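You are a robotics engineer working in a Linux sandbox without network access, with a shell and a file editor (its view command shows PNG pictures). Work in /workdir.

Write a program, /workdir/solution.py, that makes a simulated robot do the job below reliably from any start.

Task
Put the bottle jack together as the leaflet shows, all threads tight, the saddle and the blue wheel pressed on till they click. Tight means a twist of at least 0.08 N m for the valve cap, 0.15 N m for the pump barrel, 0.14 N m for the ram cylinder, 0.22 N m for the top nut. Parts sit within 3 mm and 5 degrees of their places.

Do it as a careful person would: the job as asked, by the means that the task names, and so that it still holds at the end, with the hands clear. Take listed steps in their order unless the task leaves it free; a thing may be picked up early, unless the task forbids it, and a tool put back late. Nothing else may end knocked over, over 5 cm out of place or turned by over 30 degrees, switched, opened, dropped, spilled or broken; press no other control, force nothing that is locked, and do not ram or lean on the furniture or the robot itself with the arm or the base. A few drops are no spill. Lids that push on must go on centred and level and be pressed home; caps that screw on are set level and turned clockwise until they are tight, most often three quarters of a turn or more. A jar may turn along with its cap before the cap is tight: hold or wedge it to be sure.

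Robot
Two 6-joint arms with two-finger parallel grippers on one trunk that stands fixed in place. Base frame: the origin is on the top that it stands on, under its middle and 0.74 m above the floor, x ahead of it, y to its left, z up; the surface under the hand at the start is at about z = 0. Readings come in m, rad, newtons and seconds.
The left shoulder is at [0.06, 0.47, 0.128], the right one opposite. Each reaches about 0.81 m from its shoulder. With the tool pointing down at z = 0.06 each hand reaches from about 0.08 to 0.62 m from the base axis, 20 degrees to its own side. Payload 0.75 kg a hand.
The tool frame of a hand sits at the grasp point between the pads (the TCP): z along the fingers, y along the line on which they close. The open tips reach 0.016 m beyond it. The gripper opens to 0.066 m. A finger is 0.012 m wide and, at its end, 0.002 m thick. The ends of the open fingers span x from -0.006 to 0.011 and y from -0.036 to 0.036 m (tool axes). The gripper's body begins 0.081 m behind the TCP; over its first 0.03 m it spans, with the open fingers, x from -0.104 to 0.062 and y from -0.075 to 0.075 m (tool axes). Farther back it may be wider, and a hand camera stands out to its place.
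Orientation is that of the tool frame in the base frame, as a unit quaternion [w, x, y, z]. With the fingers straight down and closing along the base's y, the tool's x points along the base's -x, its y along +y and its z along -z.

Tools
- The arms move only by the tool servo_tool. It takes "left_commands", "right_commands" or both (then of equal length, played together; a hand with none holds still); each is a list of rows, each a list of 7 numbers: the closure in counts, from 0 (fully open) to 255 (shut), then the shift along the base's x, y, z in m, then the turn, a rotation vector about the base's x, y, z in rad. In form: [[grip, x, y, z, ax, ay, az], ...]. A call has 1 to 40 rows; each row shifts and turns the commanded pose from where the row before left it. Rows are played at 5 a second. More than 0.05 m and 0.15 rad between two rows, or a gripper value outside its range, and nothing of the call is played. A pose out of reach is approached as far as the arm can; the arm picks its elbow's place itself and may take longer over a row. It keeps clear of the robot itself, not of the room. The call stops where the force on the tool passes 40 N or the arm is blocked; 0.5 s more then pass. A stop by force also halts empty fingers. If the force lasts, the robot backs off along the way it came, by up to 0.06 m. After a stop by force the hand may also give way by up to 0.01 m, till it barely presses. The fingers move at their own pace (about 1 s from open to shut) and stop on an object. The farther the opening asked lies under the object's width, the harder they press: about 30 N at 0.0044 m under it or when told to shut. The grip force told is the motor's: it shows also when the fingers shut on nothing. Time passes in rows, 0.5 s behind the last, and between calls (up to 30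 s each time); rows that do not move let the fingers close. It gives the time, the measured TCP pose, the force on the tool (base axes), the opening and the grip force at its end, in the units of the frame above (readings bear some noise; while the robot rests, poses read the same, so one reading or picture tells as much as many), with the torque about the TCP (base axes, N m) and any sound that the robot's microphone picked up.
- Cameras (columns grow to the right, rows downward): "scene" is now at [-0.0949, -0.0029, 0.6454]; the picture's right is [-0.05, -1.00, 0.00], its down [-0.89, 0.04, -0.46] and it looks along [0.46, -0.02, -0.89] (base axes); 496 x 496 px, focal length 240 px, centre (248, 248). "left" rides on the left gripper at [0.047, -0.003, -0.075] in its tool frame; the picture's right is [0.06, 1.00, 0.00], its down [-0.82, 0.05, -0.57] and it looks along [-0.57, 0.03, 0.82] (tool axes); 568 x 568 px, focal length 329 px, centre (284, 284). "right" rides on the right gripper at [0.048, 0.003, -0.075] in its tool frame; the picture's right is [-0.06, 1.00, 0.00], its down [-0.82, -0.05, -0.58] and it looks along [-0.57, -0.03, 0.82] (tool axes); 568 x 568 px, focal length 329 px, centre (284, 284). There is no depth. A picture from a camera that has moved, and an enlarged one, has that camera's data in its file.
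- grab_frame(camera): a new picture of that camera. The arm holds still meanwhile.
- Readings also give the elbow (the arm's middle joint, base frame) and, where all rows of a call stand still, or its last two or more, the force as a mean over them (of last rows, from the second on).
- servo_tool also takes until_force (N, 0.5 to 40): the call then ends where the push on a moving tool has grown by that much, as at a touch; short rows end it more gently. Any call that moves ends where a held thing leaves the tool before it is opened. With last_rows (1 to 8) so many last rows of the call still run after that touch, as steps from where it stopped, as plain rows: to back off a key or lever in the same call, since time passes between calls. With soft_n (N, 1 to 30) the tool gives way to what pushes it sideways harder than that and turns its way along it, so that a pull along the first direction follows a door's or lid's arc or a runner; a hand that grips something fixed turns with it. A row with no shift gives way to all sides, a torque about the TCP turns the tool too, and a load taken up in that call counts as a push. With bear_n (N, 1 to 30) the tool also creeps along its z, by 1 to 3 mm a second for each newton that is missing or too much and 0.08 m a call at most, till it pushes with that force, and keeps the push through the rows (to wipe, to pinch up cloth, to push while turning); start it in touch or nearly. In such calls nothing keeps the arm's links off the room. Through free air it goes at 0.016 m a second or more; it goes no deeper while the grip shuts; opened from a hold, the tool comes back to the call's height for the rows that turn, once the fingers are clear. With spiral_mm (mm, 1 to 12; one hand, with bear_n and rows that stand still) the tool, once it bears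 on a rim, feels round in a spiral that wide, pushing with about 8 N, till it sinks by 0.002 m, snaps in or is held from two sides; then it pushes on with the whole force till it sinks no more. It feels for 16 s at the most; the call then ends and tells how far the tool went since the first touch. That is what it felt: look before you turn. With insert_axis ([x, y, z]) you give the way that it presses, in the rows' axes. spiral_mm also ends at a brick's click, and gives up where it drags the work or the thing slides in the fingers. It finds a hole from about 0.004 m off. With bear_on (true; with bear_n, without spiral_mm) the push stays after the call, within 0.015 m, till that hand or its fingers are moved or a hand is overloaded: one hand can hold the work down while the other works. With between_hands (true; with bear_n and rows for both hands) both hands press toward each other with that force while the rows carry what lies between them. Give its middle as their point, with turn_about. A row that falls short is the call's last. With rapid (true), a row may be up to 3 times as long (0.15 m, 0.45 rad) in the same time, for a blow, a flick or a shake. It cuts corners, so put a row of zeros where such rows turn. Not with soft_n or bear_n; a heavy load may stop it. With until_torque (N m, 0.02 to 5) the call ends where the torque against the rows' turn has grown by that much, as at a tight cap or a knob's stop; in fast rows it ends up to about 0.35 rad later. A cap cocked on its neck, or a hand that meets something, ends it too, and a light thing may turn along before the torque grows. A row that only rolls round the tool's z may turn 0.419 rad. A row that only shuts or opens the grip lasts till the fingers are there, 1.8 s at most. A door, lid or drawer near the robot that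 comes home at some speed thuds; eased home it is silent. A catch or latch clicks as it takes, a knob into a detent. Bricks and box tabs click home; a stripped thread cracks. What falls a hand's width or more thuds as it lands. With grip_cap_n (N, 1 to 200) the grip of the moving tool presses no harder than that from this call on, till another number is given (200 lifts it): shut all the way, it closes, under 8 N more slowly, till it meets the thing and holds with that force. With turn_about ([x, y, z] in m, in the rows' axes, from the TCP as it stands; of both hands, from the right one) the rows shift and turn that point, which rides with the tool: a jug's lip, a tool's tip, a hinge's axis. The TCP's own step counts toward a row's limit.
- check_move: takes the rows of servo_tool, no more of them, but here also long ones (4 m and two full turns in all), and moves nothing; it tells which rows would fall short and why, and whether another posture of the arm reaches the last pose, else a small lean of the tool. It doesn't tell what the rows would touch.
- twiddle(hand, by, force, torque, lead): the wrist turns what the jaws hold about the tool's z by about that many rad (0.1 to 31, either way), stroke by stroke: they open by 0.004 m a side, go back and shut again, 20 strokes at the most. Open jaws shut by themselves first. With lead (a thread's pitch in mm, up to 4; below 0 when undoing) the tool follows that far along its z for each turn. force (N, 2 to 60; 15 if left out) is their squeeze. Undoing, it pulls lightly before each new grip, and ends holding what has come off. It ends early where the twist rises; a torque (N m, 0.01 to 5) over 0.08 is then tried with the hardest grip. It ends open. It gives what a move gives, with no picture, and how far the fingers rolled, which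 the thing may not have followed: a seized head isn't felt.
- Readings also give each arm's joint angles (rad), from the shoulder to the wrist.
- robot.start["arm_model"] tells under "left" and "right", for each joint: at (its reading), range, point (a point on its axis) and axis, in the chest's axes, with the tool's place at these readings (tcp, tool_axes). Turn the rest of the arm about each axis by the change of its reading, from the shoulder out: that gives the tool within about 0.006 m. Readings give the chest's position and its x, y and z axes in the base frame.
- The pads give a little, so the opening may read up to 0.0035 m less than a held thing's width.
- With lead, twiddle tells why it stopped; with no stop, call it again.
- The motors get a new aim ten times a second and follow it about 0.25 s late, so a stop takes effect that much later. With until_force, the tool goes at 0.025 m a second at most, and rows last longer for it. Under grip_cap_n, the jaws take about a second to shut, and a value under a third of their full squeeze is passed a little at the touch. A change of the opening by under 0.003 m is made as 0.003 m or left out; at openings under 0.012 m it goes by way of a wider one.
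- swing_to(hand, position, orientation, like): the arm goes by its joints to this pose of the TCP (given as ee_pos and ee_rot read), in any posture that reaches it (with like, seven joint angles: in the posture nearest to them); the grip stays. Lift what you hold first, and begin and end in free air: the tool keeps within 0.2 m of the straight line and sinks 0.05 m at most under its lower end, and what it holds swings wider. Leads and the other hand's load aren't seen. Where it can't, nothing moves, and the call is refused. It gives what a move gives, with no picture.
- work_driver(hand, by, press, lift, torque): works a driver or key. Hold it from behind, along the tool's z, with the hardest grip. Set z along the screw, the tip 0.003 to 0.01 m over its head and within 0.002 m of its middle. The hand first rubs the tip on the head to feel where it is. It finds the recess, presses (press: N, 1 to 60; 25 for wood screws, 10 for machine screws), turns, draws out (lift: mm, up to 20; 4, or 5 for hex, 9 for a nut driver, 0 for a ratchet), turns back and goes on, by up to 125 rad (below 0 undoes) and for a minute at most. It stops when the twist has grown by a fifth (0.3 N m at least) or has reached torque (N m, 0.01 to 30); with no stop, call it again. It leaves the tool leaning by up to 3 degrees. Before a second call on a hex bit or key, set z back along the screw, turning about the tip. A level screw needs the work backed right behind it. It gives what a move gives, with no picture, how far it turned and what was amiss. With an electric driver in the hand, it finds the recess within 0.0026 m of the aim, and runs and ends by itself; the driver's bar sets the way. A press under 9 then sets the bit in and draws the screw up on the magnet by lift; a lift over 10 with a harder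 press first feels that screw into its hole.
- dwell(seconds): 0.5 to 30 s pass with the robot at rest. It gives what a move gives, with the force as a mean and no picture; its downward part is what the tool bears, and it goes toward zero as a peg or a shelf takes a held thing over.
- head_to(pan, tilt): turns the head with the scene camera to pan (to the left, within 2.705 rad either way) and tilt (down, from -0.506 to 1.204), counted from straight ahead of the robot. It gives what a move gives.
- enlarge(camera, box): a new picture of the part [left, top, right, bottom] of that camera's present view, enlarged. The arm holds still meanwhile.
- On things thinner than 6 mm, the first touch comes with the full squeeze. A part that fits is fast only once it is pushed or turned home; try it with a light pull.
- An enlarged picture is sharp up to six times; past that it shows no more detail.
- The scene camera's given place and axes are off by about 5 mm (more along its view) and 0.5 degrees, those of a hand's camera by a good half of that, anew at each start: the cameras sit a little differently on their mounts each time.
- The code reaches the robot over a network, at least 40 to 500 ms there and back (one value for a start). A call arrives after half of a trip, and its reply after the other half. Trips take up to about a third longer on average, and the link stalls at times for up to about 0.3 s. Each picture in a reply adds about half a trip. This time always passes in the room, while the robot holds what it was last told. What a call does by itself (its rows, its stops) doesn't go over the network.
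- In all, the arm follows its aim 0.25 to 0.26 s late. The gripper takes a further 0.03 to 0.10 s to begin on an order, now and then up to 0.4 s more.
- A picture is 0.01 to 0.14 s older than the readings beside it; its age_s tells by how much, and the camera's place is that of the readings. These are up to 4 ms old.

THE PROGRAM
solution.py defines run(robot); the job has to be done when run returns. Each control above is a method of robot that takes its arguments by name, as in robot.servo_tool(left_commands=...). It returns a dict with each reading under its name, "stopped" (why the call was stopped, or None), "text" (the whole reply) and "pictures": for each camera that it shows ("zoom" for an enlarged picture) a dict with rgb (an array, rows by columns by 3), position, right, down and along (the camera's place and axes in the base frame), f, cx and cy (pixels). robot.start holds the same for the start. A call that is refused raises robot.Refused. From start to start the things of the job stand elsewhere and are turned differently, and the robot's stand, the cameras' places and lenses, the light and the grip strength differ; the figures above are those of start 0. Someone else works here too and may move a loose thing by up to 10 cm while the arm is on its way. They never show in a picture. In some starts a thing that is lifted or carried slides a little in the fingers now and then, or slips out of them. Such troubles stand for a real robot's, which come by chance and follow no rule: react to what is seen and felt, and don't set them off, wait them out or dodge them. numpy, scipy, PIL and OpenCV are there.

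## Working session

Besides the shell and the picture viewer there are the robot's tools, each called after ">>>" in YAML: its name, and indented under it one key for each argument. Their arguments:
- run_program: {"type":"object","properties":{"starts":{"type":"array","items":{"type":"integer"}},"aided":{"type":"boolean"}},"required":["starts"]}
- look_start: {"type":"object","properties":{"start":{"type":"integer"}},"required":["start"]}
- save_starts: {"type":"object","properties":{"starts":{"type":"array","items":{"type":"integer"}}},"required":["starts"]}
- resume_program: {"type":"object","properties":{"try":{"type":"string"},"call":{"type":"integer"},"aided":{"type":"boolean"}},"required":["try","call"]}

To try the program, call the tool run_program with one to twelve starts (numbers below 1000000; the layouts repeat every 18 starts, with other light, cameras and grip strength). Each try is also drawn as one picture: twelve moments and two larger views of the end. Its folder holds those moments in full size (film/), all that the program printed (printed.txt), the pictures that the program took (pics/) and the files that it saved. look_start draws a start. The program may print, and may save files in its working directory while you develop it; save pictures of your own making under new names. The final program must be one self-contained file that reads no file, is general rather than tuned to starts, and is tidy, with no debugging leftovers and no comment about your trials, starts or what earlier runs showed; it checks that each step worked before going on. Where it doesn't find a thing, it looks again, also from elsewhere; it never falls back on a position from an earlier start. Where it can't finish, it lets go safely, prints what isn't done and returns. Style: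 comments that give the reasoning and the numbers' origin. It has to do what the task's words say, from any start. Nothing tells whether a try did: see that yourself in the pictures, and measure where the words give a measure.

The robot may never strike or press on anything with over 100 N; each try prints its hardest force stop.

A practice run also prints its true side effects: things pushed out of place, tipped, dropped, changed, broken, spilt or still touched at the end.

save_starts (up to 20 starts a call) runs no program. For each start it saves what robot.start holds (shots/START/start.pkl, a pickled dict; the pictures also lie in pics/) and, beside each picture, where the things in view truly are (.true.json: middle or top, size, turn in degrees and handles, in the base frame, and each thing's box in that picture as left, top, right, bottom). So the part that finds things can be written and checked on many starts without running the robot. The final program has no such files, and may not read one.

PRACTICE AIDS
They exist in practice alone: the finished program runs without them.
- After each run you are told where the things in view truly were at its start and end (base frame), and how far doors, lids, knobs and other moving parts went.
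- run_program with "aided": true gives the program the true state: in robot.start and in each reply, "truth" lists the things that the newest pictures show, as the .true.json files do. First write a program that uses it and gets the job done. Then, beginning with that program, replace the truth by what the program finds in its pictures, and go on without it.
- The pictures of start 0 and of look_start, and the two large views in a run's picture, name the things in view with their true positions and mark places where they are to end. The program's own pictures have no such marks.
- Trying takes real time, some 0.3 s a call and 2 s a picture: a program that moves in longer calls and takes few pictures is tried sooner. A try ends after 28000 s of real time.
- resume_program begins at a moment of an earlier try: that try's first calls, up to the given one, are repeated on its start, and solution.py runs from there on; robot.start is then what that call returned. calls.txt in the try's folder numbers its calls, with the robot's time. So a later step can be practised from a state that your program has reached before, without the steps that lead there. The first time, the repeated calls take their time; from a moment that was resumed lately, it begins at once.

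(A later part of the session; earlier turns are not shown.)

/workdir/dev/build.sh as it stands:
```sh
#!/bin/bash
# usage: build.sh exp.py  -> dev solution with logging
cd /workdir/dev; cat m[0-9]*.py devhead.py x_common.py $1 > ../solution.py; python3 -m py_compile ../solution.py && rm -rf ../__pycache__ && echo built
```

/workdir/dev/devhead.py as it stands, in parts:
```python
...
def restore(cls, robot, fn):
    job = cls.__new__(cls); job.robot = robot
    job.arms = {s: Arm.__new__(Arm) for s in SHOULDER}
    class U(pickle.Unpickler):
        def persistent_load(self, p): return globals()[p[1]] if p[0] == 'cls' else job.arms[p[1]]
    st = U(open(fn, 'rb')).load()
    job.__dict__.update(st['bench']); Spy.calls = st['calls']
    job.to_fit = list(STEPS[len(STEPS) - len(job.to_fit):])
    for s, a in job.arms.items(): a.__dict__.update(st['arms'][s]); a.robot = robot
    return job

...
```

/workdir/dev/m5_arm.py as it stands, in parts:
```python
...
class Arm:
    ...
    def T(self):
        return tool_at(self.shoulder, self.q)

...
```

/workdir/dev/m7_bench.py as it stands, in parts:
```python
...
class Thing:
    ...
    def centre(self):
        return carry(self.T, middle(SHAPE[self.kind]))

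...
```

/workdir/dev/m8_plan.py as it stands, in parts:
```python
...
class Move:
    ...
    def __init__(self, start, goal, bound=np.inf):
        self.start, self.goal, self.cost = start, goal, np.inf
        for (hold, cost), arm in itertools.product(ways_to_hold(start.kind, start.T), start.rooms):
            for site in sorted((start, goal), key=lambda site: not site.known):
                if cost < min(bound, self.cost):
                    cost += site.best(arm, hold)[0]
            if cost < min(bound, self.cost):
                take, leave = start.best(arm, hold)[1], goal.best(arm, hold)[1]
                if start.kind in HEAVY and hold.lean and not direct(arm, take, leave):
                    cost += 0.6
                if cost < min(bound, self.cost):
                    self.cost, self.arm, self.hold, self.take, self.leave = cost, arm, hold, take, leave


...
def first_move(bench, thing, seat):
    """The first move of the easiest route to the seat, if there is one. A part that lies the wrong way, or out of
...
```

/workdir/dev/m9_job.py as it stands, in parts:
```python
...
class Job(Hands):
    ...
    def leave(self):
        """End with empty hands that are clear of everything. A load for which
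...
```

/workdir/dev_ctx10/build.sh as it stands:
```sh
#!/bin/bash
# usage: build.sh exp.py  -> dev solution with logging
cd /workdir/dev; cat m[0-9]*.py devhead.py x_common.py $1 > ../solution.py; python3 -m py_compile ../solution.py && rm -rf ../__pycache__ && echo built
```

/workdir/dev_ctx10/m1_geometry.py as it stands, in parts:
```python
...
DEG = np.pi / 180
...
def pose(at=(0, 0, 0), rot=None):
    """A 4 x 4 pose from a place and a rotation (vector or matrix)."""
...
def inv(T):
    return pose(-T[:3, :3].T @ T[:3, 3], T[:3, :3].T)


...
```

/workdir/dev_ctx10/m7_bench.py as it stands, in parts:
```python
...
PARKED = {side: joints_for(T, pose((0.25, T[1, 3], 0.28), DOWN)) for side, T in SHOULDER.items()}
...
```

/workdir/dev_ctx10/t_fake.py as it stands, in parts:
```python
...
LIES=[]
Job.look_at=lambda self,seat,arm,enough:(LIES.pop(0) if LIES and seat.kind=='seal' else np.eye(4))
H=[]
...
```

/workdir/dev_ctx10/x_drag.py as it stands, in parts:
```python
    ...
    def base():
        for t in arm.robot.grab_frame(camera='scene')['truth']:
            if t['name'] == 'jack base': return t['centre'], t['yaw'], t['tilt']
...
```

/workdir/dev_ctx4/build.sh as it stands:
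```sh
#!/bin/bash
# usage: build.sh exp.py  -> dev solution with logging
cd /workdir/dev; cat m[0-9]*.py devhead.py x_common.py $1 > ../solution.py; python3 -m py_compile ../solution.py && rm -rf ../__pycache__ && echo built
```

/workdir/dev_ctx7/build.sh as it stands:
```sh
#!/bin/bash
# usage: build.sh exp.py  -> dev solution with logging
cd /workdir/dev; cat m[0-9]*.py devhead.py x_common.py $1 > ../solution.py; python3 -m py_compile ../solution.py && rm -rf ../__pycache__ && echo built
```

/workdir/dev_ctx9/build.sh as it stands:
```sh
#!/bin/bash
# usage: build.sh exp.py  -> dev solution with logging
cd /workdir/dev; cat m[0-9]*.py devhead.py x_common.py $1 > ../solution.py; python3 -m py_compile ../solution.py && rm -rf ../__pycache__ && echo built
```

```bash
cd /workdir/dev; export OMP_NUM_THREADS=1; sed -i 's/Job.look_at=lambda self,seat,arm,enough:/Job.look_at=lambda self,seat,arm:/' t_fake.py; sed -i "s/    job.to_fit = list(STEPS\[len(STEPS) - len(job.to_fit):\])/&\n    job.__dict__.setdefault('lifted', set())\n    for t in job.loose: t.__dict__.setdefault('doubtful', False)/; s/    for s, a in job.arms.items(): a.__dict__.update(st\['arms'\]\[s\]); a.robot = robot/    for s, a in job.arms.items(): a.jolted = False; a.__dict__.update(st['arms'][s]); a.robot = robot; a.hold = a.hold and Hold(*a.hold)/" devhead.py; sed -n 50,80p t_fake.py; (time python3 t_fake.py 043_start54/state_0.pkl 2>&1 | tail -25) 2>&1 | cut -c1-200
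```

```text
Job.look_at=lambda self,seat,arm:(LIES.pop(0) if LIES and seat.kind=='seal' else np.eye(4))
H=[]
_p=Hands.press
def press(self,arm,tool,force,done=lambda:False):
    arm.step_to(shifted(tool,Z*0.004)); return H.pop(0) if H else 0.004
Hands.press=press
import lib
lib.save=lambda *a:None
STICTION[:]=0
if __name__=='__main__':
    job,r=setup(sys.argv[1])
    while job.to_fit:
        seat=job.to_fit[0]; t=time.time(); n=r.n
        if seat.kind=='seal': LIES[:]=[pose((0.004,0.002,0)),pose((0,0,0.003))]; H[:]=[0.009]
        job.fit_part(seat); print(seat.kind,r.n-n,round(time.time()-t,1),flush=True)
    job.leave()
    job,r=setup(sys.argv[1])
    for kind in ('washer','seal','ram'):
        seat=next(s for s in STEPS if s.kind==kind)
        arm,tool=job.fetch(seat); job.set_down(arm); print('set down',kind,job.loose[-1].T[:3,3])
    arm,tool=job.fetch(STEPS[4]); job.set_down=lambda arm:(_ for _ in ()).throw(Trouble('x')); job.leave(); print('left',arm.load)
valve 23 1.3
cap 53 2.0
cap 53 1.8
washer 23 2.7
barrel 65 9.7
seal 63 5.0
cylinder 67 5.0
ram 24 1.3
tank 34 1.8
seal 68 6.0
nut 54 1.2
wheel 42 19.1
saddle 26 1.4
spring 23 2.1
plunger 26 2.3
lever 27 7.6
pin 39 8.0
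handle 41 8.9
set down washer [0.36 0.11 0.02]
set down seal [0.37 0.17 0.02]
set down ram [ 0.15 -0.1   0.  ]
left None

real	1m37.690s
user	1m37.132s
sys	0m0.118s
```

```bash
cd /workdir/dev; export OMP_NUM_THREADS=1; cat > /tmp/t.py <<'E'
from lib import *
for d in sorted(glob.glob('../runs/044_*')):
    f=d+'/state_9.pkl'
    if not os.path.exists(f): continue
    job=restore(Job,None,f)
    for a in job.arms.values(): a.read=PARKED[a.side]-a.offsets
    seat=job.to_fit[0]; t=[t for t in job.loose if t.kind=='seal'][0]; t0=time.time()
    m=first_move(job,t,seat)
    print(d[-2:],seat.kind,m and (round(m.cost,2),m.arm.side,np.array(m.hold),m.goal.seat is not None,m.take[:3,2],m.leave[:3,2],(inv(job.base.T)@m.leave)[:3,2]),round(time.time()-t0,1))
    # from the table
    t.T=pose((0.2,0.25,0)); m=first_move(job,t,seat); print('    table',m and (round(m.cost,2),np.array(m.hold),m.goal.T[:3,3]*1e3))
    job=restore(Job,None,d+'/state_7.pkl')
    for a in job.arms.values(): a.read=PARKED[a.side]-a.offsets
    t=[t for t in job.loose if t.kind=='ram'][0]; m=first_move(job,t,job.to_fit[0]); print('    ram',m and (round(m.cost,2),m.arm.side,round(m.hold.lean/DEG),m.goal.seat is not None,t.centre[:2]))
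E
python3 - < /tmp/t.py
```

```text
73 seal (np.float64(1.09), 'left', array([ 5.1 ,  0.  , 26.1 ,  0.52]), True, array([-0.09, -0.49, -0.87]), array([-0.32, -0.39, -0.87]), array([-0.35,  0.35, -0.87])) 2.3
    table (np.float64(0.34), array([  7. ,   0. , -24.6,   0. ]), array([410.48, 163.64,  16.  ]))
    ram (np.float64(0.66), 'right', -15, True, array([ 0.38, -0.23]))
75 seal (np.float64(1.08), 'left', array([  5.1 ,   0.  , -26.1 ,  -0.52]), True, array([ 0.11,  0.49, -0.87]), array([ 0.5 ,  0.01, -0.87]), array([ 0.  ,  0.5 , -0.87])) 2.8
    table (np.float64(0.36), array([  7. ,   0. , -24.6,   0. ]), array([452.23, 376.69,  16.  ]))
    ram (np.float64(0.56), 'right', -30, False, array([ 0.52, -0.15]))
76 seal (np.float64(1.08), 'left', array([ 5.1 ,  0.  , 26.1 ,  0.52]), True, array([-0.  , -0.5 , -0.87]), array([-0.24, -0.44, -0.87]), array([ 0.43, -0.25, -0.87])) 2.8
    table (np.float64(0.34), array([  7. ,   0. , -24.6,   0. ]), array([446.04, 240.2 ,  16.  ]))
    ram (np.float64(0.56), 'right', -30, False, array([ 0.57, -0.25]))
79 seal (np.float64(1.08), 'left', array([ 5.1 ,  0.  , 26.1 ,  0.52]), True, array([-0.  , -0.5 , -0.87]), array([-0.23, -0.44, -0.87]), array([ 0.48, -0.13, -0.87])) 3.4
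    table (np.float64(0.34), array([ 7. ,  0. , 24.6,  0. ]), array([353.79, 216.7 ,  16.  ]))
    ram (np.float64(0.01), 'right', 0, False, array([ 0.38, -0.2 ]))
80 seal (np.float64(1.08), 'left', array([ 5.1 ,  0.  , 26.1 ,  0.52]), True, array([ 0.  , -0.5 , -0.87]), array([-0.1 , -0.49, -0.87]), array([ 0.13, -0.48, -0.87])) 3.1
    table None
    ram (np.float64(0.15), 'right', -15, False, array([ 0.34, -0.1 ]))
83 seal (np.float64(1.08), 'left', array([ 5.1 ,  0.  , 26.1 ,  0.52]), True, array([ 0.04, -0.5 , -0.87]), array([-0.25, -0.43, -0.87]), array([ 0.43, -0.25, -0.87])) 2.8
    table (np.float64(0.35), array([  7. ,   0. , -24.6,   0. ]), array([453.95, 230.62,  16.  ]))
    ram (np.float64(0.14), 'right', -15, False, array([ 0.42, -0.16]))
84 seal (np.float64(1.07), 'left', array([ 5.1 ,  0.  , 26.1 ,  0.52]), True, array([ 0.01, -0.5 , -0.87]), array([-0.37, -0.34, -0.87]), array([ 0.  , -0.5 , -0.87])) 2.8
    table (np.float64(0.34), array([  7. ,   0. , -24.6,   0. ]), array([412.98, 156.61,  16.  ]))
    ram (np.float64(1.68), 'right', -30, True, array([ 0.44, -0.3 ]))
86 seal (np.float64(1.08), 'left', array([ 5.1 ,  0.  , 26.1 ,  0.52]), True, array([-0.  , -0.5 , -0.87]), array([-0.28, -0.41, -0.87]), array([ 0.48, -0.13, -0.87])) 2.8
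    table (np.float64(0.35), array([ 7. ,  0. , 24.6,  0. ]), array([418.34, 269.56,  16.  ]))
    ram (np.float64(0.14), 'right', -15, False, array([ 0.5 , -0.24]))
87 seal (np.float64(1.09), 'left', array([  5.1 ,   0.  , -26.1 ,  -0.52]), True, array([ 0.1 ,  0.49, -0.87]), array([ 0.5 ,  0.03, -0.87]), array([-0.  , -0.5 , -0.87])) 2.7
    table (np.float64(0.36), array([ 7. ,  0. , 24.6,  0. ]), array([458.37, 361.68,  16.  ]))
    ram (np.float64(0.14), 'right', -15, False, array([ 0.5, -0.2]))
88 seal (np.float64(1.08), 'left', array([ 5.1 ,  0.  , 26.1 ,  0.52]), True, array([ 0.04, -0.5 , -0.87]), array([-0.29, -0.41, -0.87]), array([ 0.35, -0.35, -0.87])) 2.9
    table (np.float64(0.34), array([  7. ,   0. , -24.6,   0. ]), array([466.  , 224.38,  16.  ]))
    ram (np.float64(0.01), 'right', 0, False, array([ 0.44, -0.23]))
```

```bash
cd /workdir/dev; export OMP_NUM_THREADS=1; sed -i 's/cost += 0.6$/cost += 1.2/' m8_plan.py; cat t_slide.py; (python3 t_slide.py 0 > /tmp/o0 2>&1 & python3 t_slide.py 1 > /tmp/o1 2>&1; wait); cat /tmp/o0 /tmp/o1 | cut -c1-220
```

```text
from t_site import *
import lib
U=[]
def lg(*a,**k): U.append(a[1][:3])
lib.log=lg
for d in sorted(glob.glob('../runs/040_*'))[int(sys.argv[1])::2]:
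    b=bench_of(d); t0=time.time(); U.clear()
    ok=suits(b,b.base.T,1.7); t1=time.time(); s=None if ok else best_slide(b)
    print(int(d[-2:])%18,ok,round(t1-t0),round(time.time()-t1),dict(collections.Counter(U)),end=' ')
    if s: print('by',(s.goal-b.base.T)[:2,3],round(wrap(yaw_of(s.goal)-yaw_of(b.base.T))/DEG),s.arm.side,'cost %.2f'%s.cost,'tilt',round(np.arccos(np.clip(-s.hold[2,2],-1,1))/DEG),[t.kind for t in s.in_the_way(b)],end='')
    print(flush=True)
2 False 0 12 {} by [-0.1   0.05] 0 right cost 0.22 tilt 15 ['cap', 'cylinder']
5 False 9 13 {'bar': 1} by [-0.    0.05] 0 right cost 0.18 tilt 0 []
8 False 0 13 {} by [-0. -0.] -15 left cost 0.18 tilt 0 []
10 True 9 0 {} 
13 False 0 13 {'pin': 1} by [-0.    0.05] -60 left cost 0.19 tilt 0 []
16 False 0 20 {'was': 1} by [-0.12  0.02] -60 left cost 0.25 tilt 15 []
4 False 9 12 {'was': 1} by [-0.    0.05] 0 left cost 0.26 tilt 15 ['plunger']
6 False 0 30 {'pin': 1, 'bar': 2} by [-0.    0.15] -15 left cost 0.47 tilt 15 ['tank']
9 False 0 33 {} by [-0.15  0.12] -45 right cost 0.20 tilt 0 ['cap', 'valve', 'tank']
11 False 8 12 {'was': 1} by [-0.    0.05] 0 left cost 0.25 tilt 15 []
15 False 0 86 {'pin': 12, 'bar': 5} by [-0.17  0.02] 75 left cost 0.27 tilt 0 ['cylinder', 'plunger']
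17 False 9 12 {'was': 1} by [-0.    0.02] 0 left cost 0.27 tilt 15 []
```

```bash
cd /workdir/dev; ./build.sh x_test.py
```

```text
built
```

>>> run_program:
  starts: [91,93,94,95,97,98,100,101,102,103,104,106]
  aided: true

```text
start 91: the program ran to its end; ended at 2132 s after 1450 calls; force stops 0; side effects: none; picture: runs/045_start91/film.png
truly, at the start (base frame, m): jack base middle [0.19, -0.024, 0.051], turned 96.0 degrees; check valve middle [0.307, 0.163, 0.012], turned 97.0 degrees; copper washer middle [0.385, 0.112, 0.017], turned -98.0 degrees; return spring middle [0.384, -0.291, 0.01], turned 3.0 degrees; pump plunger middle [0.312, 0.041, 0.021], turned -65.0 degrees; tank seal middle [0.421, 0.246, 0.019], turned -98.0 degrees; tank seal middle [0.41, 0.167, 0.019], turned -98.0 degrees; jack ram middle [0.374, -0.226, 0.073], turned -73.0 degrees; oil tank middle [0.518, 0.218, 0.045], turned -39.0 degrees; pump lever middle [0.187, -0.329, 0.009], turned -3.0 degrees; pivot pin middle [0.519, -0.312, 0.01], turned 174.0 degrees; jack handle middle [0.38, -0.408, 0.011], turned -109.0 degrees; valve cap middle [0.236, 0.172, 0.013], turned -68.0 degrees; valve cap middle [0.235, 0.257, 0.013], turned 49.0 degrees; pump barrel middle [0.306, -0.064, 0.013], turned -119.0 degrees; ram cylinder middle [0.446, 0.366, 0.015], turned 14.0 degrees
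truly, at the end (base frame, m): jack base middle [0.188, -0.02, 0.051], turned 95.0 degrees; check valve middle [0.362, 0.343, 0.012], turned -144.0 degrees; check valve middle [0.292, 0.283, 0.006], turned -73.0 degrees; copper washer middle [0.384, 0.112, 0.017], turned -97.0 degrees; return spring middle [0.384, -0.291, 0.01], turned 3.0 degrees; pump plunger middle [0.312, 0.041, 0.021], turned -65.0 degrees; tank seal middle [0.186, -0.047, 0.112], turned -145.0 degrees; jack ram middle [0.191, -0.047, 0.091], turned -69.0 degrees; oil tank middle [0.192, -0.047, 0.068], turned -85.0 degrees; pump lever middle [0.247, -0.276, 0.009], turned 46.0 degrees; pivot pin middle [0.519, -0.312, 0.01], turned 174.0 degrees; jack handle middle [0.38, -0.408, 0.011], turned -109.0 degrees; valve cap middle [0.236, 0.172, 0.013], turned -68.0 degrees; valve cap middle [0.235, 0.257, 0.013], turned 49.0 degrees; pump barrel middle [0.157, -0.158, 0.021], turned 65.0 degrees; ram cylinder middle [0.191, -0.047, 0.076], turned -15.0 degrees
Trouble with the seal: the seal is not on its seat.
Trouble with the seal: the seal is not on its seat.
Trouble with the seal: the seal is not on its seat.
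Trouble with the seal: the seal is not on its seat.
Trouble with the seal: the seal is not on its seat.
The jack is put together.

start 93: the program ran to its end; ended at 1901 s after 1338 calls; force stops 0; side effects: none; picture: runs/045_start93/film.png
truly, at the start (base frame, m): jack base middle [0.279, 0.058, 0.051], turned -90.0 degrees; check valve middle [0.366, 0.176, 0.012], turned -30.0 degrees; check valve middle [0.191, 0.435, 0.012], turned -42.0 degrees; copper washer middle [0.428, 0.322, 0.017], turned -96.0 degrees; return spring middle [0.36, -0.166, 0.01], turned -20.0 degrees; pump plunger middle [0.474, 0.128, 0.021], turned -127.0 degrees; tank seal middle [0.461, 0.458, 0.019], turned -96.0 degrees; tank seal middle [0.452, 0.378, 0.019], turned -96.0 degrees; jack ram middle [0.52, -0.152, 0.073], turned -67.0 degrees; oil tank middle [0.351, 0.475, 0.045], turned -175.0 degrees; pump lever middle [0.332, -0.095, 0.009], turned -26.0 degrees; pivot pin middle [0.462, 0.024, 0.01], turned 169.0 degrees; jack handle middle [0.338, -0.255, 0.011], turned 33.0 degrees; valve cap middle [0.312, 0.394, 0.013], turned 166.0 degrees; valve cap middle [0.265, 0.199, 0.013], turned 84.0 degrees; pump barrel middle [0.449, -0.07, 0.013], turned -138.0 degrees
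truly, at the end (base frame, m): jack base middle [0.279, 0.057, 0.051], turned -90.0 degrees; check valve middle [0.191, 0.435, 0.012], turned -42.0 degrees; copper washer middle [0.43, 0.325, 0.017], turned -96.0 degrees; return spring middle [0.093, -0.225, 0.011], turned 179.0 degrees; pump plunger middle [0.474, 0.128, 0.021], turned -127.0 degrees; tank seal middle [0.461, 0.462, 0.019], turned -96.0 degrees; tank seal middle [0.28, 0.084, 0.021], turned -105.0 degrees; jack ram middle [0.28, 0.084, 0.091], turned 58.0 degrees; oil tank middle [0.28, 0.085, 0.068], turned 119.0 degrees; pump lever middle [0.332, -0.095, 0.009], turned -26.0 degrees; pivot pin middle [0.125, 0.096, 0.01], turned -91.0 degrees; jack handle middle [0.338, -0.255, 0.011], turned 33.0 degrees; valve cap middle [0.312, 0.394, 0.013], turned 166.0 degrees; valve cap middle [0.265, 0.199, 0.013], turned 84.0 degrees; pump barrel middle [0.449, -0.07, 0.013], turned -138.0 degrees; ram cylinder middle [0.28, 0.084, 0.076], turned -101.0 degrees
Trouble with the ram: the fingers did not close on the ram.
Trouble with the seal: the fingers did not close on the seal.
Trouble with the seal: the seal is not to be seen.
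Trouble with the seal: the seal is not to be seen.
Trouble with the seal: the seal is not on its seat.
Trouble with the seal: the seal is not to be seen.
Trouble with the seal: the seal is not to be seen.
The jack is put together.

start 94: the program ran to its end; ended at 1591 s after 1079 calls; force stops 0; side effects: none; picture: runs/045_start94/film.png
truly, at the start (base frame, m): jack base middle [0.335, 0.009, 0.051], turned -90.0 degrees; check valve middle [0.424, -0.074, 0.012], turned 31.0 degrees; copper washer middle [0.434, 0.185, 0.017], turned -88.0 degrees; return spring middle [0.249, 0.111, 0.01], turned 23.0 degrees; pump plunger middle [0.312, 0.158, 0.021], turned -134.0 degrees; tank seal middle [0.446, 0.324, 0.019], turned -88.0 degrees; tank seal middle [0.449, 0.244, 0.019], turned -88.0 degrees; jack ram middle [0.574, -0.246, 0.073], turned -87.0 degrees; oil tank middle [0.335, 0.387, 0.045], turned 43.0 degrees; pump lever middle [0.208, -0.072, 0.009], turned 162.0 degrees; pivot pin middle [0.436, -0.226, 0.01], turned -168.0 degrees; jack handle middle [0.289, -0.213, 0.011], turned 18.0 degrees; valve cap middle [0.305, 0.222, 0.013], turned -92.0 degrees; valve cap middle [0.255, 0.216, 0.013], turned -3.0 degrees; pump barrel middle [0.148, -0.221, 0.013], turned 62.0 degrees; ram cylinder middle [0.104, 0.283, 0.015], turned -167.0 degrees
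truly, at the end (base frame, m): jack base middle [0.334, 0.011, 0.051], turned -90.0 degrees; check valve middle [0.424, -0.074, 0.012], turned 31.0 degrees; check valve middle [0.086, 0.205, 0.006], turned -41.0 degrees; return spring middle [0.204, 0.127, 0.01], turned 90.0 degrees; pump plunger middle [0.312, 0.158, 0.021], turned -134.0 degrees; tank seal middle [0.335, 0.037, 0.112], turned 174.0 degrees; jack ram middle [0.335, 0.038, 0.091], turned -60.0 degrees; oil tank middle [0.334, 0.037, 0.068], turned 27.0 degrees; pump lever middle [0.208, -0.072, 0.009], turned 162.0 degrees; pivot pin middle [0.431, -0.374, 0.01], turned 90.0 degrees; jack handle middle [0.289, -0.213, 0.011], turned 18.0 degrees; valve cap middle [0.305, 0.222, 0.013], turned -92.0 degrees; valve cap middle [0.255, 0.216, 0.013], turned -3.0 degrees; pump barrel middle [0.148, -0.221, 0.013], turned 62.0 degrees; ram cylinder middle [0.334, 0.038, 0.076], turned 122.0 degrees; top nut middle [0.205, -0.002, 0.013], turned 121.0 degrees
Trouble with the ram: the ram is not where it was.
Trouble with the ram: the ram is not where it was.
Trouble with the ram: the ram is not where it was.
The jack is put together.

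start 95: the program ran to its end; ended at 1702 s after 1232 calls; force stops 0; side effects: none; picture: runs/045_start95/film.png
truly, at the start (base frame, m): jack base middle [0.159, -0.023, 0.051], turned 139.0 degrees; check valve middle [0.28, -0.22, 0.012], turned -93.0 degrees; return spring middle [0.12, -0.236, 0.01], turned -45.0 degrees; pump plunger middle [0.339, 0.049, 0.021], turned 72.0 degrees; tank seal middle [0.42, 0.307, 0.019], turned -90.0 degrees; tank seal middle [0.42, 0.227, 0.019], turned -90.0 degrees; jack ram middle [0.423, -0.257, 0.073], turned -87.0 degrees; oil tank middle [0.409, 0.059, 0.045], turned -22.0 degrees; pump lever middle [0.312, -0.273, 0.009], turned 24.0 degrees; pivot pin middle [0.112, -0.298, 0.01], turned -85.0 degrees; jack handle middle [0.38, -0.395, 0.011], turned -161.0 degrees; valve cap middle [0.284, 0.167, 0.013], turned 159.0 degrees; valve cap middle [0.471, 0.435, 0.013], turned -178.0 degrees; pump barrel middle [0.326, -0.189, 0.013], turned 92.0 degrees; ram cylinder middle [0.349, -0.061, 0.015], turned -130.0 degrees; top nut middle [0.042, 0.182, 0.013], turned 19.0 degrees
truly, at the end (base frame, m): jack base middle [0.16, -0.024, 0.051], turned 139.0 degrees; check valve middle [0.28, -0.22, 0.012], turned -93.0 degrees; check valve middle [0.183, 0.295, 0.006], turned 179.0 degrees; return spring middle [0.253, -0.151, 0.01], turned -46.0 degrees; pump plunger middle [0.306, 0.045, 0.021], turned 58.0 degrees; tank seal middle [0.418, 0.31, 0.019], turned -92.0 degrees; jack ram middle [0.181, -0.041, 0.091], turned -18.0 degrees; oil tank middle [0.181, -0.041, 0.068], turned -25.0 degrees; pump lever middle [0.312, -0.273, 0.009], turned 24.0 degrees; pivot pin middle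 [0.112, -0.298, 0.01], turned -85.0 degrees; jack handle middle [0.38, -0.395, 0.011], turned -161.0 degrees; valve cap middle [0.284, 0.167, 0.013], turned 159.0 degrees; valve cap middle [0.471, 0.435, 0.013], turned -178.0 degrees; pump barrel middle [0.326, -0.189, 0.013], turned 92.0 degrees; ram cylinder middle [0.18, -0.041, 0.076], turned 166.0 degrees; top nut middle [0.33, -0.073, 0.013], turned -1.0 degrees
Trouble with the seal: the fingers did not close on the seal.
Trouble with the seal: the seal is not on its seat.
Trouble with the seal: the seal is not on its seat.
Trouble with the seal: the seal is not on its seat.
Trouble with the seal: the seal is not on its seat.
Trouble with the seal: the seal is not on its seat.
Trouble with the seal: the seal is not to be seen.
Trouble with the seal: the seal is not on its seat.
The jack is put together.

start 97: the program ran to its end; ended at 2139 s after 1478 calls; force stops 0; side effects: none; picture: runs/045_start97/film.png
truly, at the start (base frame, m): jack base middle [0.235, 0.009, 0.051], turned -90.0 degrees; copper washer middle [0.343, 0.158, 0.017], turned -91.0 degrees; return spring middle [0.441, -0.229, 0.01], turned -162.0 degrees; pump plunger middle [0.328, -0.07, 0.021], turned 6.0 degrees; tank seal middle [0.363, 0.296, 0.019], turned -91.0 degrees; tank seal middle [0.362, 0.216, 0.019], turned -91.0 degrees; jack ram middle [0.393, -0.21, 0.073], turned -112.0 degrees; oil tank middle [0.473, 0.281, 0.045], turned -148.0 degrees; pump lever middle [0.36, 0.039, 0.009], turned 16.0 degrees; pivot pin middle [0.327, -0.153, 0.01], turned 114.0 degrees; jack handle middle [0.075, -0.26, 0.011], turned -167.0 degrees; valve cap middle [0.17, 0.351, 0.013], turned 36.0 degrees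; valve cap middle [0.254, 0.422, 0.013], turned -14.0 degrees; pump barrel middle [0.105, -0.063, 0.013], turned 46.0 degrees; ram cylinder middle [0.189, 0.236, 0.015], turned -14.0 degrees; top nut middle [0.076, 0.251, 0.013], turned -72.0 degrees
truly, at the end (base frame, m): jack base middle [0.231, 0.01, 0.051], turned -90.0 degrees; check valve middle [0.138, 0.005, 0.012], turned 72.0 degrees; check valve middle [0.208, -0.243, 0.012], turned -177.0 degrees; pump plunger middle [0.329, -0.401, 0.021], turned -38.0 degrees; tank seal middle [0.234, 0.039, 0.034], turned 112.0 degrees; tank seal middle [0.21, 0.041, 0.03], turned -61.0 degrees; jack ram middle [0.393, -0.21, 0.073], turned -112.0 degrees; oil tank middle [0.473, 0.281, 0.045], turned -148.0 degrees; pump lever middle [0.105, 0.071, 0.009], turned -90.0 degrees; pivot pin middle [0.307, -0.276, 0.01], turned -45.0 degrees; jack handle middle [0.105, -0.204, 0.011], turned -90.0 degrees; valve cap middle [0.17, 0.351, 0.013], turned 36.0 degrees; valve cap middle [0.254, 0.422, 0.013], turned -14.0 degrees; pump barrel middle [0.106, -0.056, 0.021], turned -51.0 degrees; ram cylinder middle [0.205, 0.223, 0.058], turned 60.0 degrees; top nut middle [0.076, 0.251, 0.013], turned -72.0 degrees
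Trouble with the seal: the seal is not on its seat.
Trouble with the seal: the seal is not on its seat.
Trouble with the cylinder: the cylinder does not go in.
Trouble with the cylinder: the fingers did not close on the cylinder.
Trouble with the cylinder: the cylinder does not go in.
Trouble with the cylinder: the cylinder does not go in.
The jack is put together.

start 98: the program ran to its end; ended at 1697 s after 1138 calls; force stops 0; side effects: none; picture: runs/045_start98/film.png
truly, at the start (base frame, m): jack base middle [0.232, 0.176, 0.051], turned -25.0 degrees; copper washer middle [0.411, 0.25, 0.017], turned -90.0 degrees; return spring middle [0.306, -0.182, 0.01], turned -114.0 degrees; pump plunger middle [0.244, 0.374, 0.021], turned 22.0 degrees; tank seal middle [0.428, 0.388, 0.019], turned -90.0 degrees; tank seal middle [0.428, 0.308, 0.019], turned -90.0 degrees; jack ram middle [0.346, -0.099, 0.073], turned -79.0 degrees; oil tank middle [0.373, 0.018, 0.045], turned 125.0 degrees; pump lever middle [0.155, -0.064, 0.009], turned -150.0 degrees; pivot pin middle [0.397, -0.07, 0.01], turned 3.0 degrees; jack handle middle [0.296, -0.292, 0.011], turned -143.0 degrees; valve cap middle [0.44, -0.008, 0.013], turned -85.0 degrees; valve cap middle [0.026, 0.189, 0.013], turned -56.0 degrees; pump barrel middle [0.16, -0.205, 0.013], turned -72.0 degrees; ram cylinder middle [0.539, 0.385, 0.015], turned 125.0 degrees; top nut middle [0.318, 0.407, 0.013], turned -159.0 degrees
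truly, at the end (base frame, m): jack base middle [0.231, 0.177, 0.051], turned -41.0 degrees; check valve middle [0.13, 0.084, 0.006], turned 135.0 degrees; check valve middle [0.235, 0.065, 0.012], turned -167.0 degrees; copper washer middle [0.411, 0.251, 0.017], turned -90.0 degrees; return spring middle [0.304, -0.178, 0.01], turned -118.0 degrees; pump plunger middle [0.244, 0.374, 0.021], turned 22.0 degrees; tank seal middle [0.426, 0.388, 0.019], turned -93.0 degrees; tank seal middle [0.211, 0.193, 0.021], turned -10.0 degrees; jack ram middle [0.21, 0.195, 0.091], turned -116.0 degrees; oil tank middle [0.21, 0.194, 0.068], turned 111.0 degrees; pump lever middle [0.155, -0.064, 0.009], turned -150.0 degrees; pivot pin middle [0.354, 0.051, 0.01], turned -46.0 degrees; jack handle middle [0.304, -0.03, 0.011], turned -45.0 degrees; valve cap middle [0.44, -0.008, 0.013], turned -85.0 degrees; valve cap middle [0.07, 0.147, 0.013], turned -127.0 degrees; pump barrel middle [0.16, -0.205, 0.013], turned -72.0 degrees
Trouble with the tank: the tank is not where it was.
Trouble with the seal: the fingers did not close on the seal.
Trouble with the seal: the seal is not on its seat.
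Trouble with the seal: the seal is not on its seat.
Trouble with the seal: the seal is not on its seat.
Trouble with the seal: the seal is not on its seat.
Trouble with the seal: the seal is not on its seat.
Trouble with the seal: the seal is not on its seat.
Trouble with the seal: the seal is not to be seen.
The jack is put together.

start 100: the program ran to its end; ended at 1953 s after 1217 calls; force stops 0; side effects: jack lever was dropped, not set down; jack pin was dropped, not set down; jack saddle was dropped, not set down; jack valve cap1 was dropped, not set down; picture: runs/045_start100/film.png
truly, at the start (base frame, m): jack base middle [0.282, 0.088, 0.051], turned 32.0 degrees; copper washer middle [0.452, 0.219, 0.017], turned -90.0 degrees; return spring middle [0.213, -0.245, 0.01], turned -139.0 degrees; pump plunger middle [0.642, 0.386, 0.021], turned 15.0 degrees; tank seal middle [0.47, 0.357, 0.019], turned -90.0 degrees; tank seal middle [0.47, 0.277, 0.019], turned -90.0 degrees; jack ram middle [0.445, -0.23, 0.073], turned -123.0 degrees; oil tank middle [0.377, 0.337, 0.045], turned 79.0 degrees; pump lever middle [0.21, -0.128, 0.009], turned 154.0 degrees; pivot pin middle [0.298, -0.219, 0.01], turned -110.0 degrees; jack handle middle [0.459, -0.4, 0.011], turned 118.0 degrees; valve cap middle [0.144, 0.274, 0.013], turned 131.0 degrees; valve cap middle [0.457, 0.429, 0.013], turned -9.0 degrees; pump barrel middle [0.119, 0.129, 0.013], turned 139.0 degrees; ram cylinder middle [0.404, -0.041, 0.015], turned 22.0 degrees; top nut middle [0.288, 0.439, 0.013], turned 8.0 degrees
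truly, at the end (base frame, m): jack base middle [0.275, 0.091, 0.051], turned 29.0 degrees; check valve middle [0.405, 0.149, 0.012], turned -159.0 degrees; copper washer middle [0.452, 0.219, 0.017], turned -90.0 degrees; return spring middle [0.213, -0.245, 0.01], turned -139.0 degrees; pump plunger middle [0.642, 0.386, 0.021], turned 15.0 degrees; tank seal middle [0.47, 0.358, 0.019], turned -88.0 degrees; tank seal middle [0.252, 0.078, 0.021], turned -77.0 degrees; jack ram middle [0.252, 0.078, 0.091], turned -30.0 degrees; oil tank middle [0.252, 0.079, 0.068], turned 104.0 degrees; pump lever middle [0.147, -0.075, 0.009], turned 90.0 degrees; pivot pin middle [0.095, -0.226, 0.01], turned 0.0 degrees; jack handle middle [0.459, -0.4, 0.011], turned 118.0 degrees; valve cap middle [0.144, 0.274, 0.013], turned 131.0 degrees; valve cap middle [0.379, 0.483, 0.013], turned 180.0 degrees; pump barrel middle [0.119, 0.129, 0.013], turned 139.0 degrees; ram cylinder middle [0.252, 0.078, 0.076], turned -107.0 degrees
Trouble with the seal: the fingers did not close on the seal.
Trouble with the seal: the seal is not to be seen.
Trouble with the seal: the seal is not to be seen.
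Trouble with the seal: the seal is not to be seen.
Trouble with the seal: the seal is not to be seen.
Trouble with the seal: the seal is not to be seen.
Trouble with the seal: the seal is not to be seen.
Trouble with the seal: the seal is not to be seen.
The jack is put together.

start 101: the program ran to its end; ended at 1606 s after 953 calls; force stops 0; side effects: none; picture: runs/045_start101/film.png
truly, at the start (base frame, m): jack base middle [0.346, 0.018, 0.051], turned -93.0 degrees; check valve middle [0.441, -0.096, 0.012], turned -74.0 degrees; check valve middle [0.248, 0.071, 0.012], turned -131.0 degrees; copper washer middle [0.443, 0.172, 0.017], turned -90.0 degrees; return spring middle [0.453, -0.036, 0.01], turned -107.0 degrees; pump plunger middle [0.494, 0.042, 0.021], turned -60.0 degrees; tank seal middle [0.461, 0.31, 0.019], turned -90.0 degrees; tank seal middle [0.461, 0.23, 0.019], turned -90.0 degrees; jack ram middle [0.426, -0.158, 0.073], turned -120.0 degrees; oil tank middle [0.188, 0.01, 0.045], turned -52.0 degrees; pump lever middle [0.108, -0.283, 0.009], turned 34.0 degrees; pivot pin middle [0.322, -0.221, 0.01], turned 20.0 degrees; jack handle middle [0.424, -0.255, 0.011], turned -42.0 degrees; valve cap middle [0.381, 0.316, 0.013], turned 138.0 degrees; valve cap middle [0.343, 0.229, 0.013], turned 34.0 degrees; pump barrel middle [0.428, -0.362, 0.013], turned -70.0 degrees
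truly, at the end (base frame, m): jack base middle [0.349, 0.02, 0.051], turned -91.0 degrees; check valve middle [0.464, -0.175, 0.006], turned -173.0 degrees; check valve middle [0.248, 0.071, 0.012], turned -131.0 degrees; copper washer middle [0.443, 0.172, 0.017], turned -90.0 degrees; return spring middle [0.453, -0.036, 0.01], turned -107.0 degrees; pump plunger middle [0.494, 0.042, 0.021], turned -60.0 degrees; tank seal middle [0.351, 0.048, 0.112], turned -126.0 degrees; jack ram middle [0.351, 0.048, 0.091], turned -41.0 degrees; oil tank middle [0.35, 0.048, 0.068], turned -32.0 degrees; pump lever middle [0.251, -0.326, 0.009], turned 44.0 degrees; pivot pin middle [0.322, -0.221, 0.01], turned 20.0 degrees; jack handle middle [0.424, -0.255, 0.011], turned -42.0 degrees; valve cap middle [0.381, 0.316, 0.013], turned 138.0 degrees; valve cap middle [0.343, 0.229, 0.013], turned 34.0 degrees; pump barrel middle [0.428, -0.362, 0.013], turned -70.0 degrees; ram cylinder middle [0.35, 0.047, 0.076], turned -92.0 degrees
Trouble with the seal: the fingers did not close on the seal.
The jack is put together.

start 102: the program ran to its end; ended at 1250 s after 870 calls; force stops 0; side effects: jack nut is still touched; picture: runs/045_start102/film.png
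truly, at the start (base frame, m): jack base middle [0.13, -0.142, 0.051], turned -91.0 degrees; check valve middle [0.283, -0.239, 0.012], turned -14.0 degrees; check valve middle [0.505, 0.196, 0.012], turned -83.0 degrees; return spring middle [0.501, -0.331, 0.01], turned -165.0 degrees; pump plunger middle [0.171, 0.159, 0.021], turned 16.0 degrees; tank seal middle [0.421, 0.24, 0.019], turned -90.0 degrees; tank seal middle [0.421, 0.16, 0.019], turned -90.0 degrees; jack ram middle [0.449, -0.299, 0.073], turned -97.0 degrees; oil tank middle [0.065, 0.155, 0.045], turned 96.0 degrees; pump lever middle [0.282, -0.471, 0.009], turned -33.0 degrees; pivot pin middle [0.413, -0.123, 0.01], turned 74.0 degrees; jack handle middle [0.376, -0.281, 0.011], turned 114.0 degrees; valve cap middle [0.339, -0.001, 0.013], turned -99.0 degrees; valve cap middle [0.29, 0.339, 0.013], turned -1.0 degrees; pump barrel middle [0.231, 0.115, 0.013], turned -176.0 degrees; ram cylinder middle [0.269, -0.103, 0.015], turned 14.0 degrees
truly, at the end (base frame, m): jack base middle [0.13, -0.016, 0.051], turned -92.0 degrees; check valve middle [0.283, -0.239, 0.012], turned -14.0 degrees; check valve middle [0.505, 0.196, 0.012], turned -83.0 degrees; return spring middle [0.501, -0.331, 0.01], turned -165.0 degrees; pump plunger middle [0.171, 0.159, 0.021], turned 16.0 degrees; tank seal middle [0.131, 0.013, 0.112], turned -143.0 degrees; tank seal middle [0.131, 0.01, 0.021], turned 151.0 degrees; jack ram middle [0.131, 0.012, 0.091], turned -46.0 degrees; oil tank middle [0.131, 0.012, 0.068], turned 59.0 degrees; pump lever middle [0.282, -0.471, 0.009], turned -33.0 degrees; pivot pin middle [0.413, -0.093, 0.01], turned 31.0 degrees; jack handle middle [0.376, -0.281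, 0.011], turned 114.0 degrees; valve cap middle [0.339, -0.001, 0.013], turned -99.0 degrees; valve cap middle [0.29, 0.339, 0.013], turned -1.0 degrees; pump barrel middle [0.231, 0.115, 0.013], turned -176.0 degrees; ram cylinder middle [0.131, 0.011, 0.076], turned -57.0 degrees
The jack is put together.

start 103: the program ran to its end; ended at 2389 s after 1554 calls; force stops 5, the hardest at 40 N; side effects: none; picture: runs/045_start103/film.png
truly, at the start (base frame, m): jack base middle [0.331, 0.073, 0.051], turned -1.0 degrees; check valve middle [0.403, -0.019, 0.012], turned -26.0 degrees; copper washer middle [0.458, 0.224, 0.017], turned -89.0 degrees; return spring middle [0.251, -0.034, 0.01], turned -46.0 degrees; pump plunger middle [0.395, 0.21, 0.021], turned 41.0 degrees; tank seal middle [0.473, 0.363, 0.019], turned -89.0 degrees; tank seal middle [0.475, 0.283, 0.019], turned -89.0 degrees; jack ram middle [0.385, -0.143, 0.073], turned -71.0 degrees; oil tank middle [0.181, 0.094, 0.045], turned -148.0 degrees; pump lever middle [0.295, -0.173, 0.009], turned -141.0 degrees; pivot pin middle [0.404, -0.296, 0.01], turned 144.0 degrees; jack handle middle [0.492, -0.215, 0.011], turned 92.0 degrees; valve cap middle [0.291, 0.328, 0.013], turned -133.0 degrees; valve cap middle [0.134, 0.344, 0.013], turned -80.0 degrees; pump barrel middle [0.073, -0.065, 0.013], turned 173.0 degrees; ram cylinder middle [0.495, 0.077, 0.015], turned 70.0 degrees
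truly, at the end (base frame, m): jack base middle [0.325, 0.093, 0.051], turned -48.0 degrees; check valve middle [0.08, 0.294, 0.006], turned 135.0 degrees; return spring middle [0.251, -0.034, 0.01], turned -46.0 degrees; pump plunger middle [0.395, 0.21, 0.021], turned 41.0 degrees; tank seal middle [0.252, 0.137, 0.022], turned 67.0 degrees; jack ram middle [0.307, 0.114, 0.091], turned -39.0 degrees; oil tank middle [0.308, 0.113, 0.068], turned -128.0 degrees; pump lever middle [0.295, -0.173, 0.009], turned -141.0 degrees; pivot pin middle [0.404, -0.296, 0.01], turned 144.0 degrees; jack handle middle [0.122, 0.099, 0.011], turned -135.0 degrees; valve cap middle [0.291, 0.328, 0.013], turned -133.0 degrees; valve cap middle [0.134, 0.344, 0.013], turned -80.0 degrees; pump barrel middle [0.173, 0.024, 0.021], turned 34.0 degrees; ram cylinder middle [0.307, 0.114, 0.076], turned -147.0 degrees; top nut middle [0.307, 0.436, 0.013], turned 98.0 degrees; jack saddle middle [0.325, -0.024, 0.008], turned 43.0 degrees
Trouble with the seal: the seal is not on its seat.
Trouble with the cylinder: the right arm was stopped in row 2 (right hand): the force on the tool passed its limit at 40 N (the readings are from after the stop); the commanded pose is now the measured one.
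Trouble with the cylinder: the right arm was stopped in row 4 (right hand): the force on the tool passed its limit at 40 N (the readings are from after the stop); the commanded pose is now the measured one.
Trouble with the cylinder: the right arm was stopped in row 5 (right hand): the force on the tool passed its limit at 40 N (the readings are from after the stop); the commanded pose is now the measured one.
Trouble with the cylinder: the right arm was stopped in row 7 (right hand): the force on the tool passed its limit at 40 N (the readings are from after the stop); the commanded pose is now the measured one.
Trouble with the cylinder: the right arm was stopped in row 5 (right hand): the force on the tool passed its limit at 40 N (the readings are from after the stop); the commanded pose is now the measured one.
Trouble with the seal: the seal is not to be seen.
Trouble with the seal: the seal is not on its seat.
The jack is put together.

start 104: the program ran to its end; ended at 2198 s after 1398 calls; force stops 0; side effects: none; picture: runs/045_start104/film.png
truly, at the start (base frame, m): jack base middle [0.267, 0.086, 0.051], turned -111.0 degrees; check valve middle [0.449, 0.051, 0.012], turned -115.0 degrees; copper washer middle [0.4, 0.214, 0.017], turned -94.0 degrees; return spring middle [0.144, -0.248, 0.01], turned 48.0 degrees; pump plunger middle [0.166, 0.277, 0.021], turned 81.0 degrees; tank seal middle [0.427, 0.35, 0.019], turned -94.0 degrees; tank seal middle [0.422, 0.27, 0.019], turned -94.0 degrees; jack ram middle [0.498, -0.241, 0.073], turned -68.0 degrees; oil tank middle [0.135, 0.184, 0.045], turned 157.0 degrees; pump lever middle [0.017, -0.28, 0.009], turned -3.0 degrees; pivot pin middle [0.036, -0.1, 0.01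], turned 165.0 degrees; jack handle middle [0.292, -0.109, 0.011], turned -18.0 degrees; valve cap middle [0.329, 0.355, 0.013], turned -170.0 degrees; valve cap middle [0.129, 0.337, 0.013], turned -4.0 degrees; pump barrel middle [0.256, -0.203, 0.013], turned -27.0 degrees; ram cylinder middle [0.443, 0.004, 0.015], turned -138.0 degrees
truly, at the end (base frame, m): jack base middle [0.267, 0.085, 0.051], turned -111.0 degrees; check valve middle [0.449, 0.051, 0.012], turned -115.0 degrees; copper washer middle [0.4, 0.214, 0.017], turned -94.0 degrees; return spring middle [0.131, -0.172, 0.01], turned 43.0 degrees; pump plunger middle [0.166, 0.277, 0.021], turned 81.0 degrees; tank seal middle [0.425, 0.349, 0.019], turned -98.0 degrees; tank seal middle [0.278, 0.109, 0.021], turned -52.0 degrees; jack ram middle [0.277, 0.11, 0.091], turned 25.0 degrees; oil tank middle [0.277, 0.11, 0.068], turned 112.0 degrees; pump lever middle [0.017, -0.28, 0.009], turned -3.0 degrees; pivot pin middle [0.036, -0.1, 0.01], turned 165.0 degrees; jack handle middle [0.292, -0.109, 0.011], turned -18.0 degrees; valve cap middle [0.465, 0.644, 0.013], turned 112.0 degrees; valve cap middle [0.129, 0.337, 0.013], turned -4.0 degrees; pump barrel middle [0.278, 0.301, 0.021], turned -21.0 degrees; ram cylinder middle [0.277, 0.111, 0.076], turned -7.0 degrees
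Trouble with the cylinder: the cylinder had to be pushed out of its corner.
Trouble with the cylinder: the cylinder had to be pushed out of its corner.
Trouble with the seal: the fingers did not close on the seal.
Trouble with the seal: the seal is not on its seat.
Trouble with the seal: the seal is not on its seat.
Trouble with the seal: the seal is not on its seat.
Trouble with the seal: the seal is not on its seat.
Trouble with the seal: the seal is not on its seat.
Trouble with the seal: the seal is not on its seat.
The jack is put together.

start 106: the program ran to its end; ended at 2103 s after 1610 calls; force stops 1, the hardest at 40 N; side effects: none; picture: runs/045_start106/film.png
truly, at the start (base frame, m): jack base middle [0.406, 0.014, 0.051], turned 22.0 degrees; check valve middle [0.437, -0.181, 0.012], turned -50.0 degrees; check valve middle [0.209, 0.262, 0.012], turned -27.0 degrees; copper washer middle [0.452, 0.169, 0.017], turned -90.0 degrees; return spring middle [0.292, -0.358, 0.01], turned -100.0 degrees; pump plunger middle [0.359, 0.137, 0.021], turned -60.0 degrees; tank seal middle [0.47, 0.307, 0.019], turned -90.0 degrees; tank seal middle [0.47, 0.227, 0.019], turned -90.0 degrees; jack ram middle [0.442, -0.237, 0.073], turned -65.0 degrees; oil tank middle [0.402, 0.441, 0.045], turned 175.0 degrees; pump lever middle [0.279, -0.17, 0.009], turned -71.0 degrees; pivot pin middle [0.101, -0.36, 0.01], turned 89.0 degrees; jack handle middle [0.473, -0.353, 0.011], turned -156.0 degrees; valve cap middle [0.284, 0.371, 0.013], turned -92.0 degrees; valve cap middle [0.287, 0.169, 0.013], turned -147.0 degrees; pump barrel middle [0.203, -0.02, 0.013], turned -141.0 degrees
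truly, at the end (base frame, m): jack base middle [0.303, 0.036, 0.051], turned -54.0 degrees; check valve middle [0.437, -0.181, 0.012], turned -50.0 degrees; check valve middle [0.209, 0.262, 0.012], turned -27.0 degrees; copper washer middle [0.452, 0.169, 0.017], turned -90.0 degrees; return spring middle [0.292, -0.358, 0.01], turned -100.0 degrees; pump plunger middle [0.348, 0.112, 0.021], turned -51.0 degrees; tank seal middle [0.469, 0.306, 0.019], turned -91.0 degrees; tank seal middle [0.288, 0.057, 0.021], turned -110.0 degrees; jack ram middle [0.287, 0.058, 0.091], turned 12.0 degrees; oil tank middle [0.288, 0.057, 0.068], turned 149.0 degrees; pump lever middle [0.279, -0.17, 0.009], turned -71.0 degrees; pivot pin middle [0.101, -0.36, 0.01], turned 89.0 degrees; jack handle middle [0.532, -0.403, 0.011], turned 180.0 degrees; valve cap middle [0.284, 0.371, 0.013], turned -92.0 degrees; valve cap middle [0.287, 0.169, 0.013], turned -147.0 degrees; pump barrel middle [0.203, -0.02, 0.013], turned -141.0 degrees
Trouble with the seal: the left arm was stopped in row 1 (left hand): the force on the tool passed its limit at 40 N (the readings are from after the stop); the commanded pose is now the measured one.
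Trouble with the seal: the fingers did not close on the seal.
Trouble with the seal: the seal is not on its seat.
Trouble with the seal: the seal is not on its seat.
Trouble with the seal: the seal is not on its seat.
The jack is put together.
```

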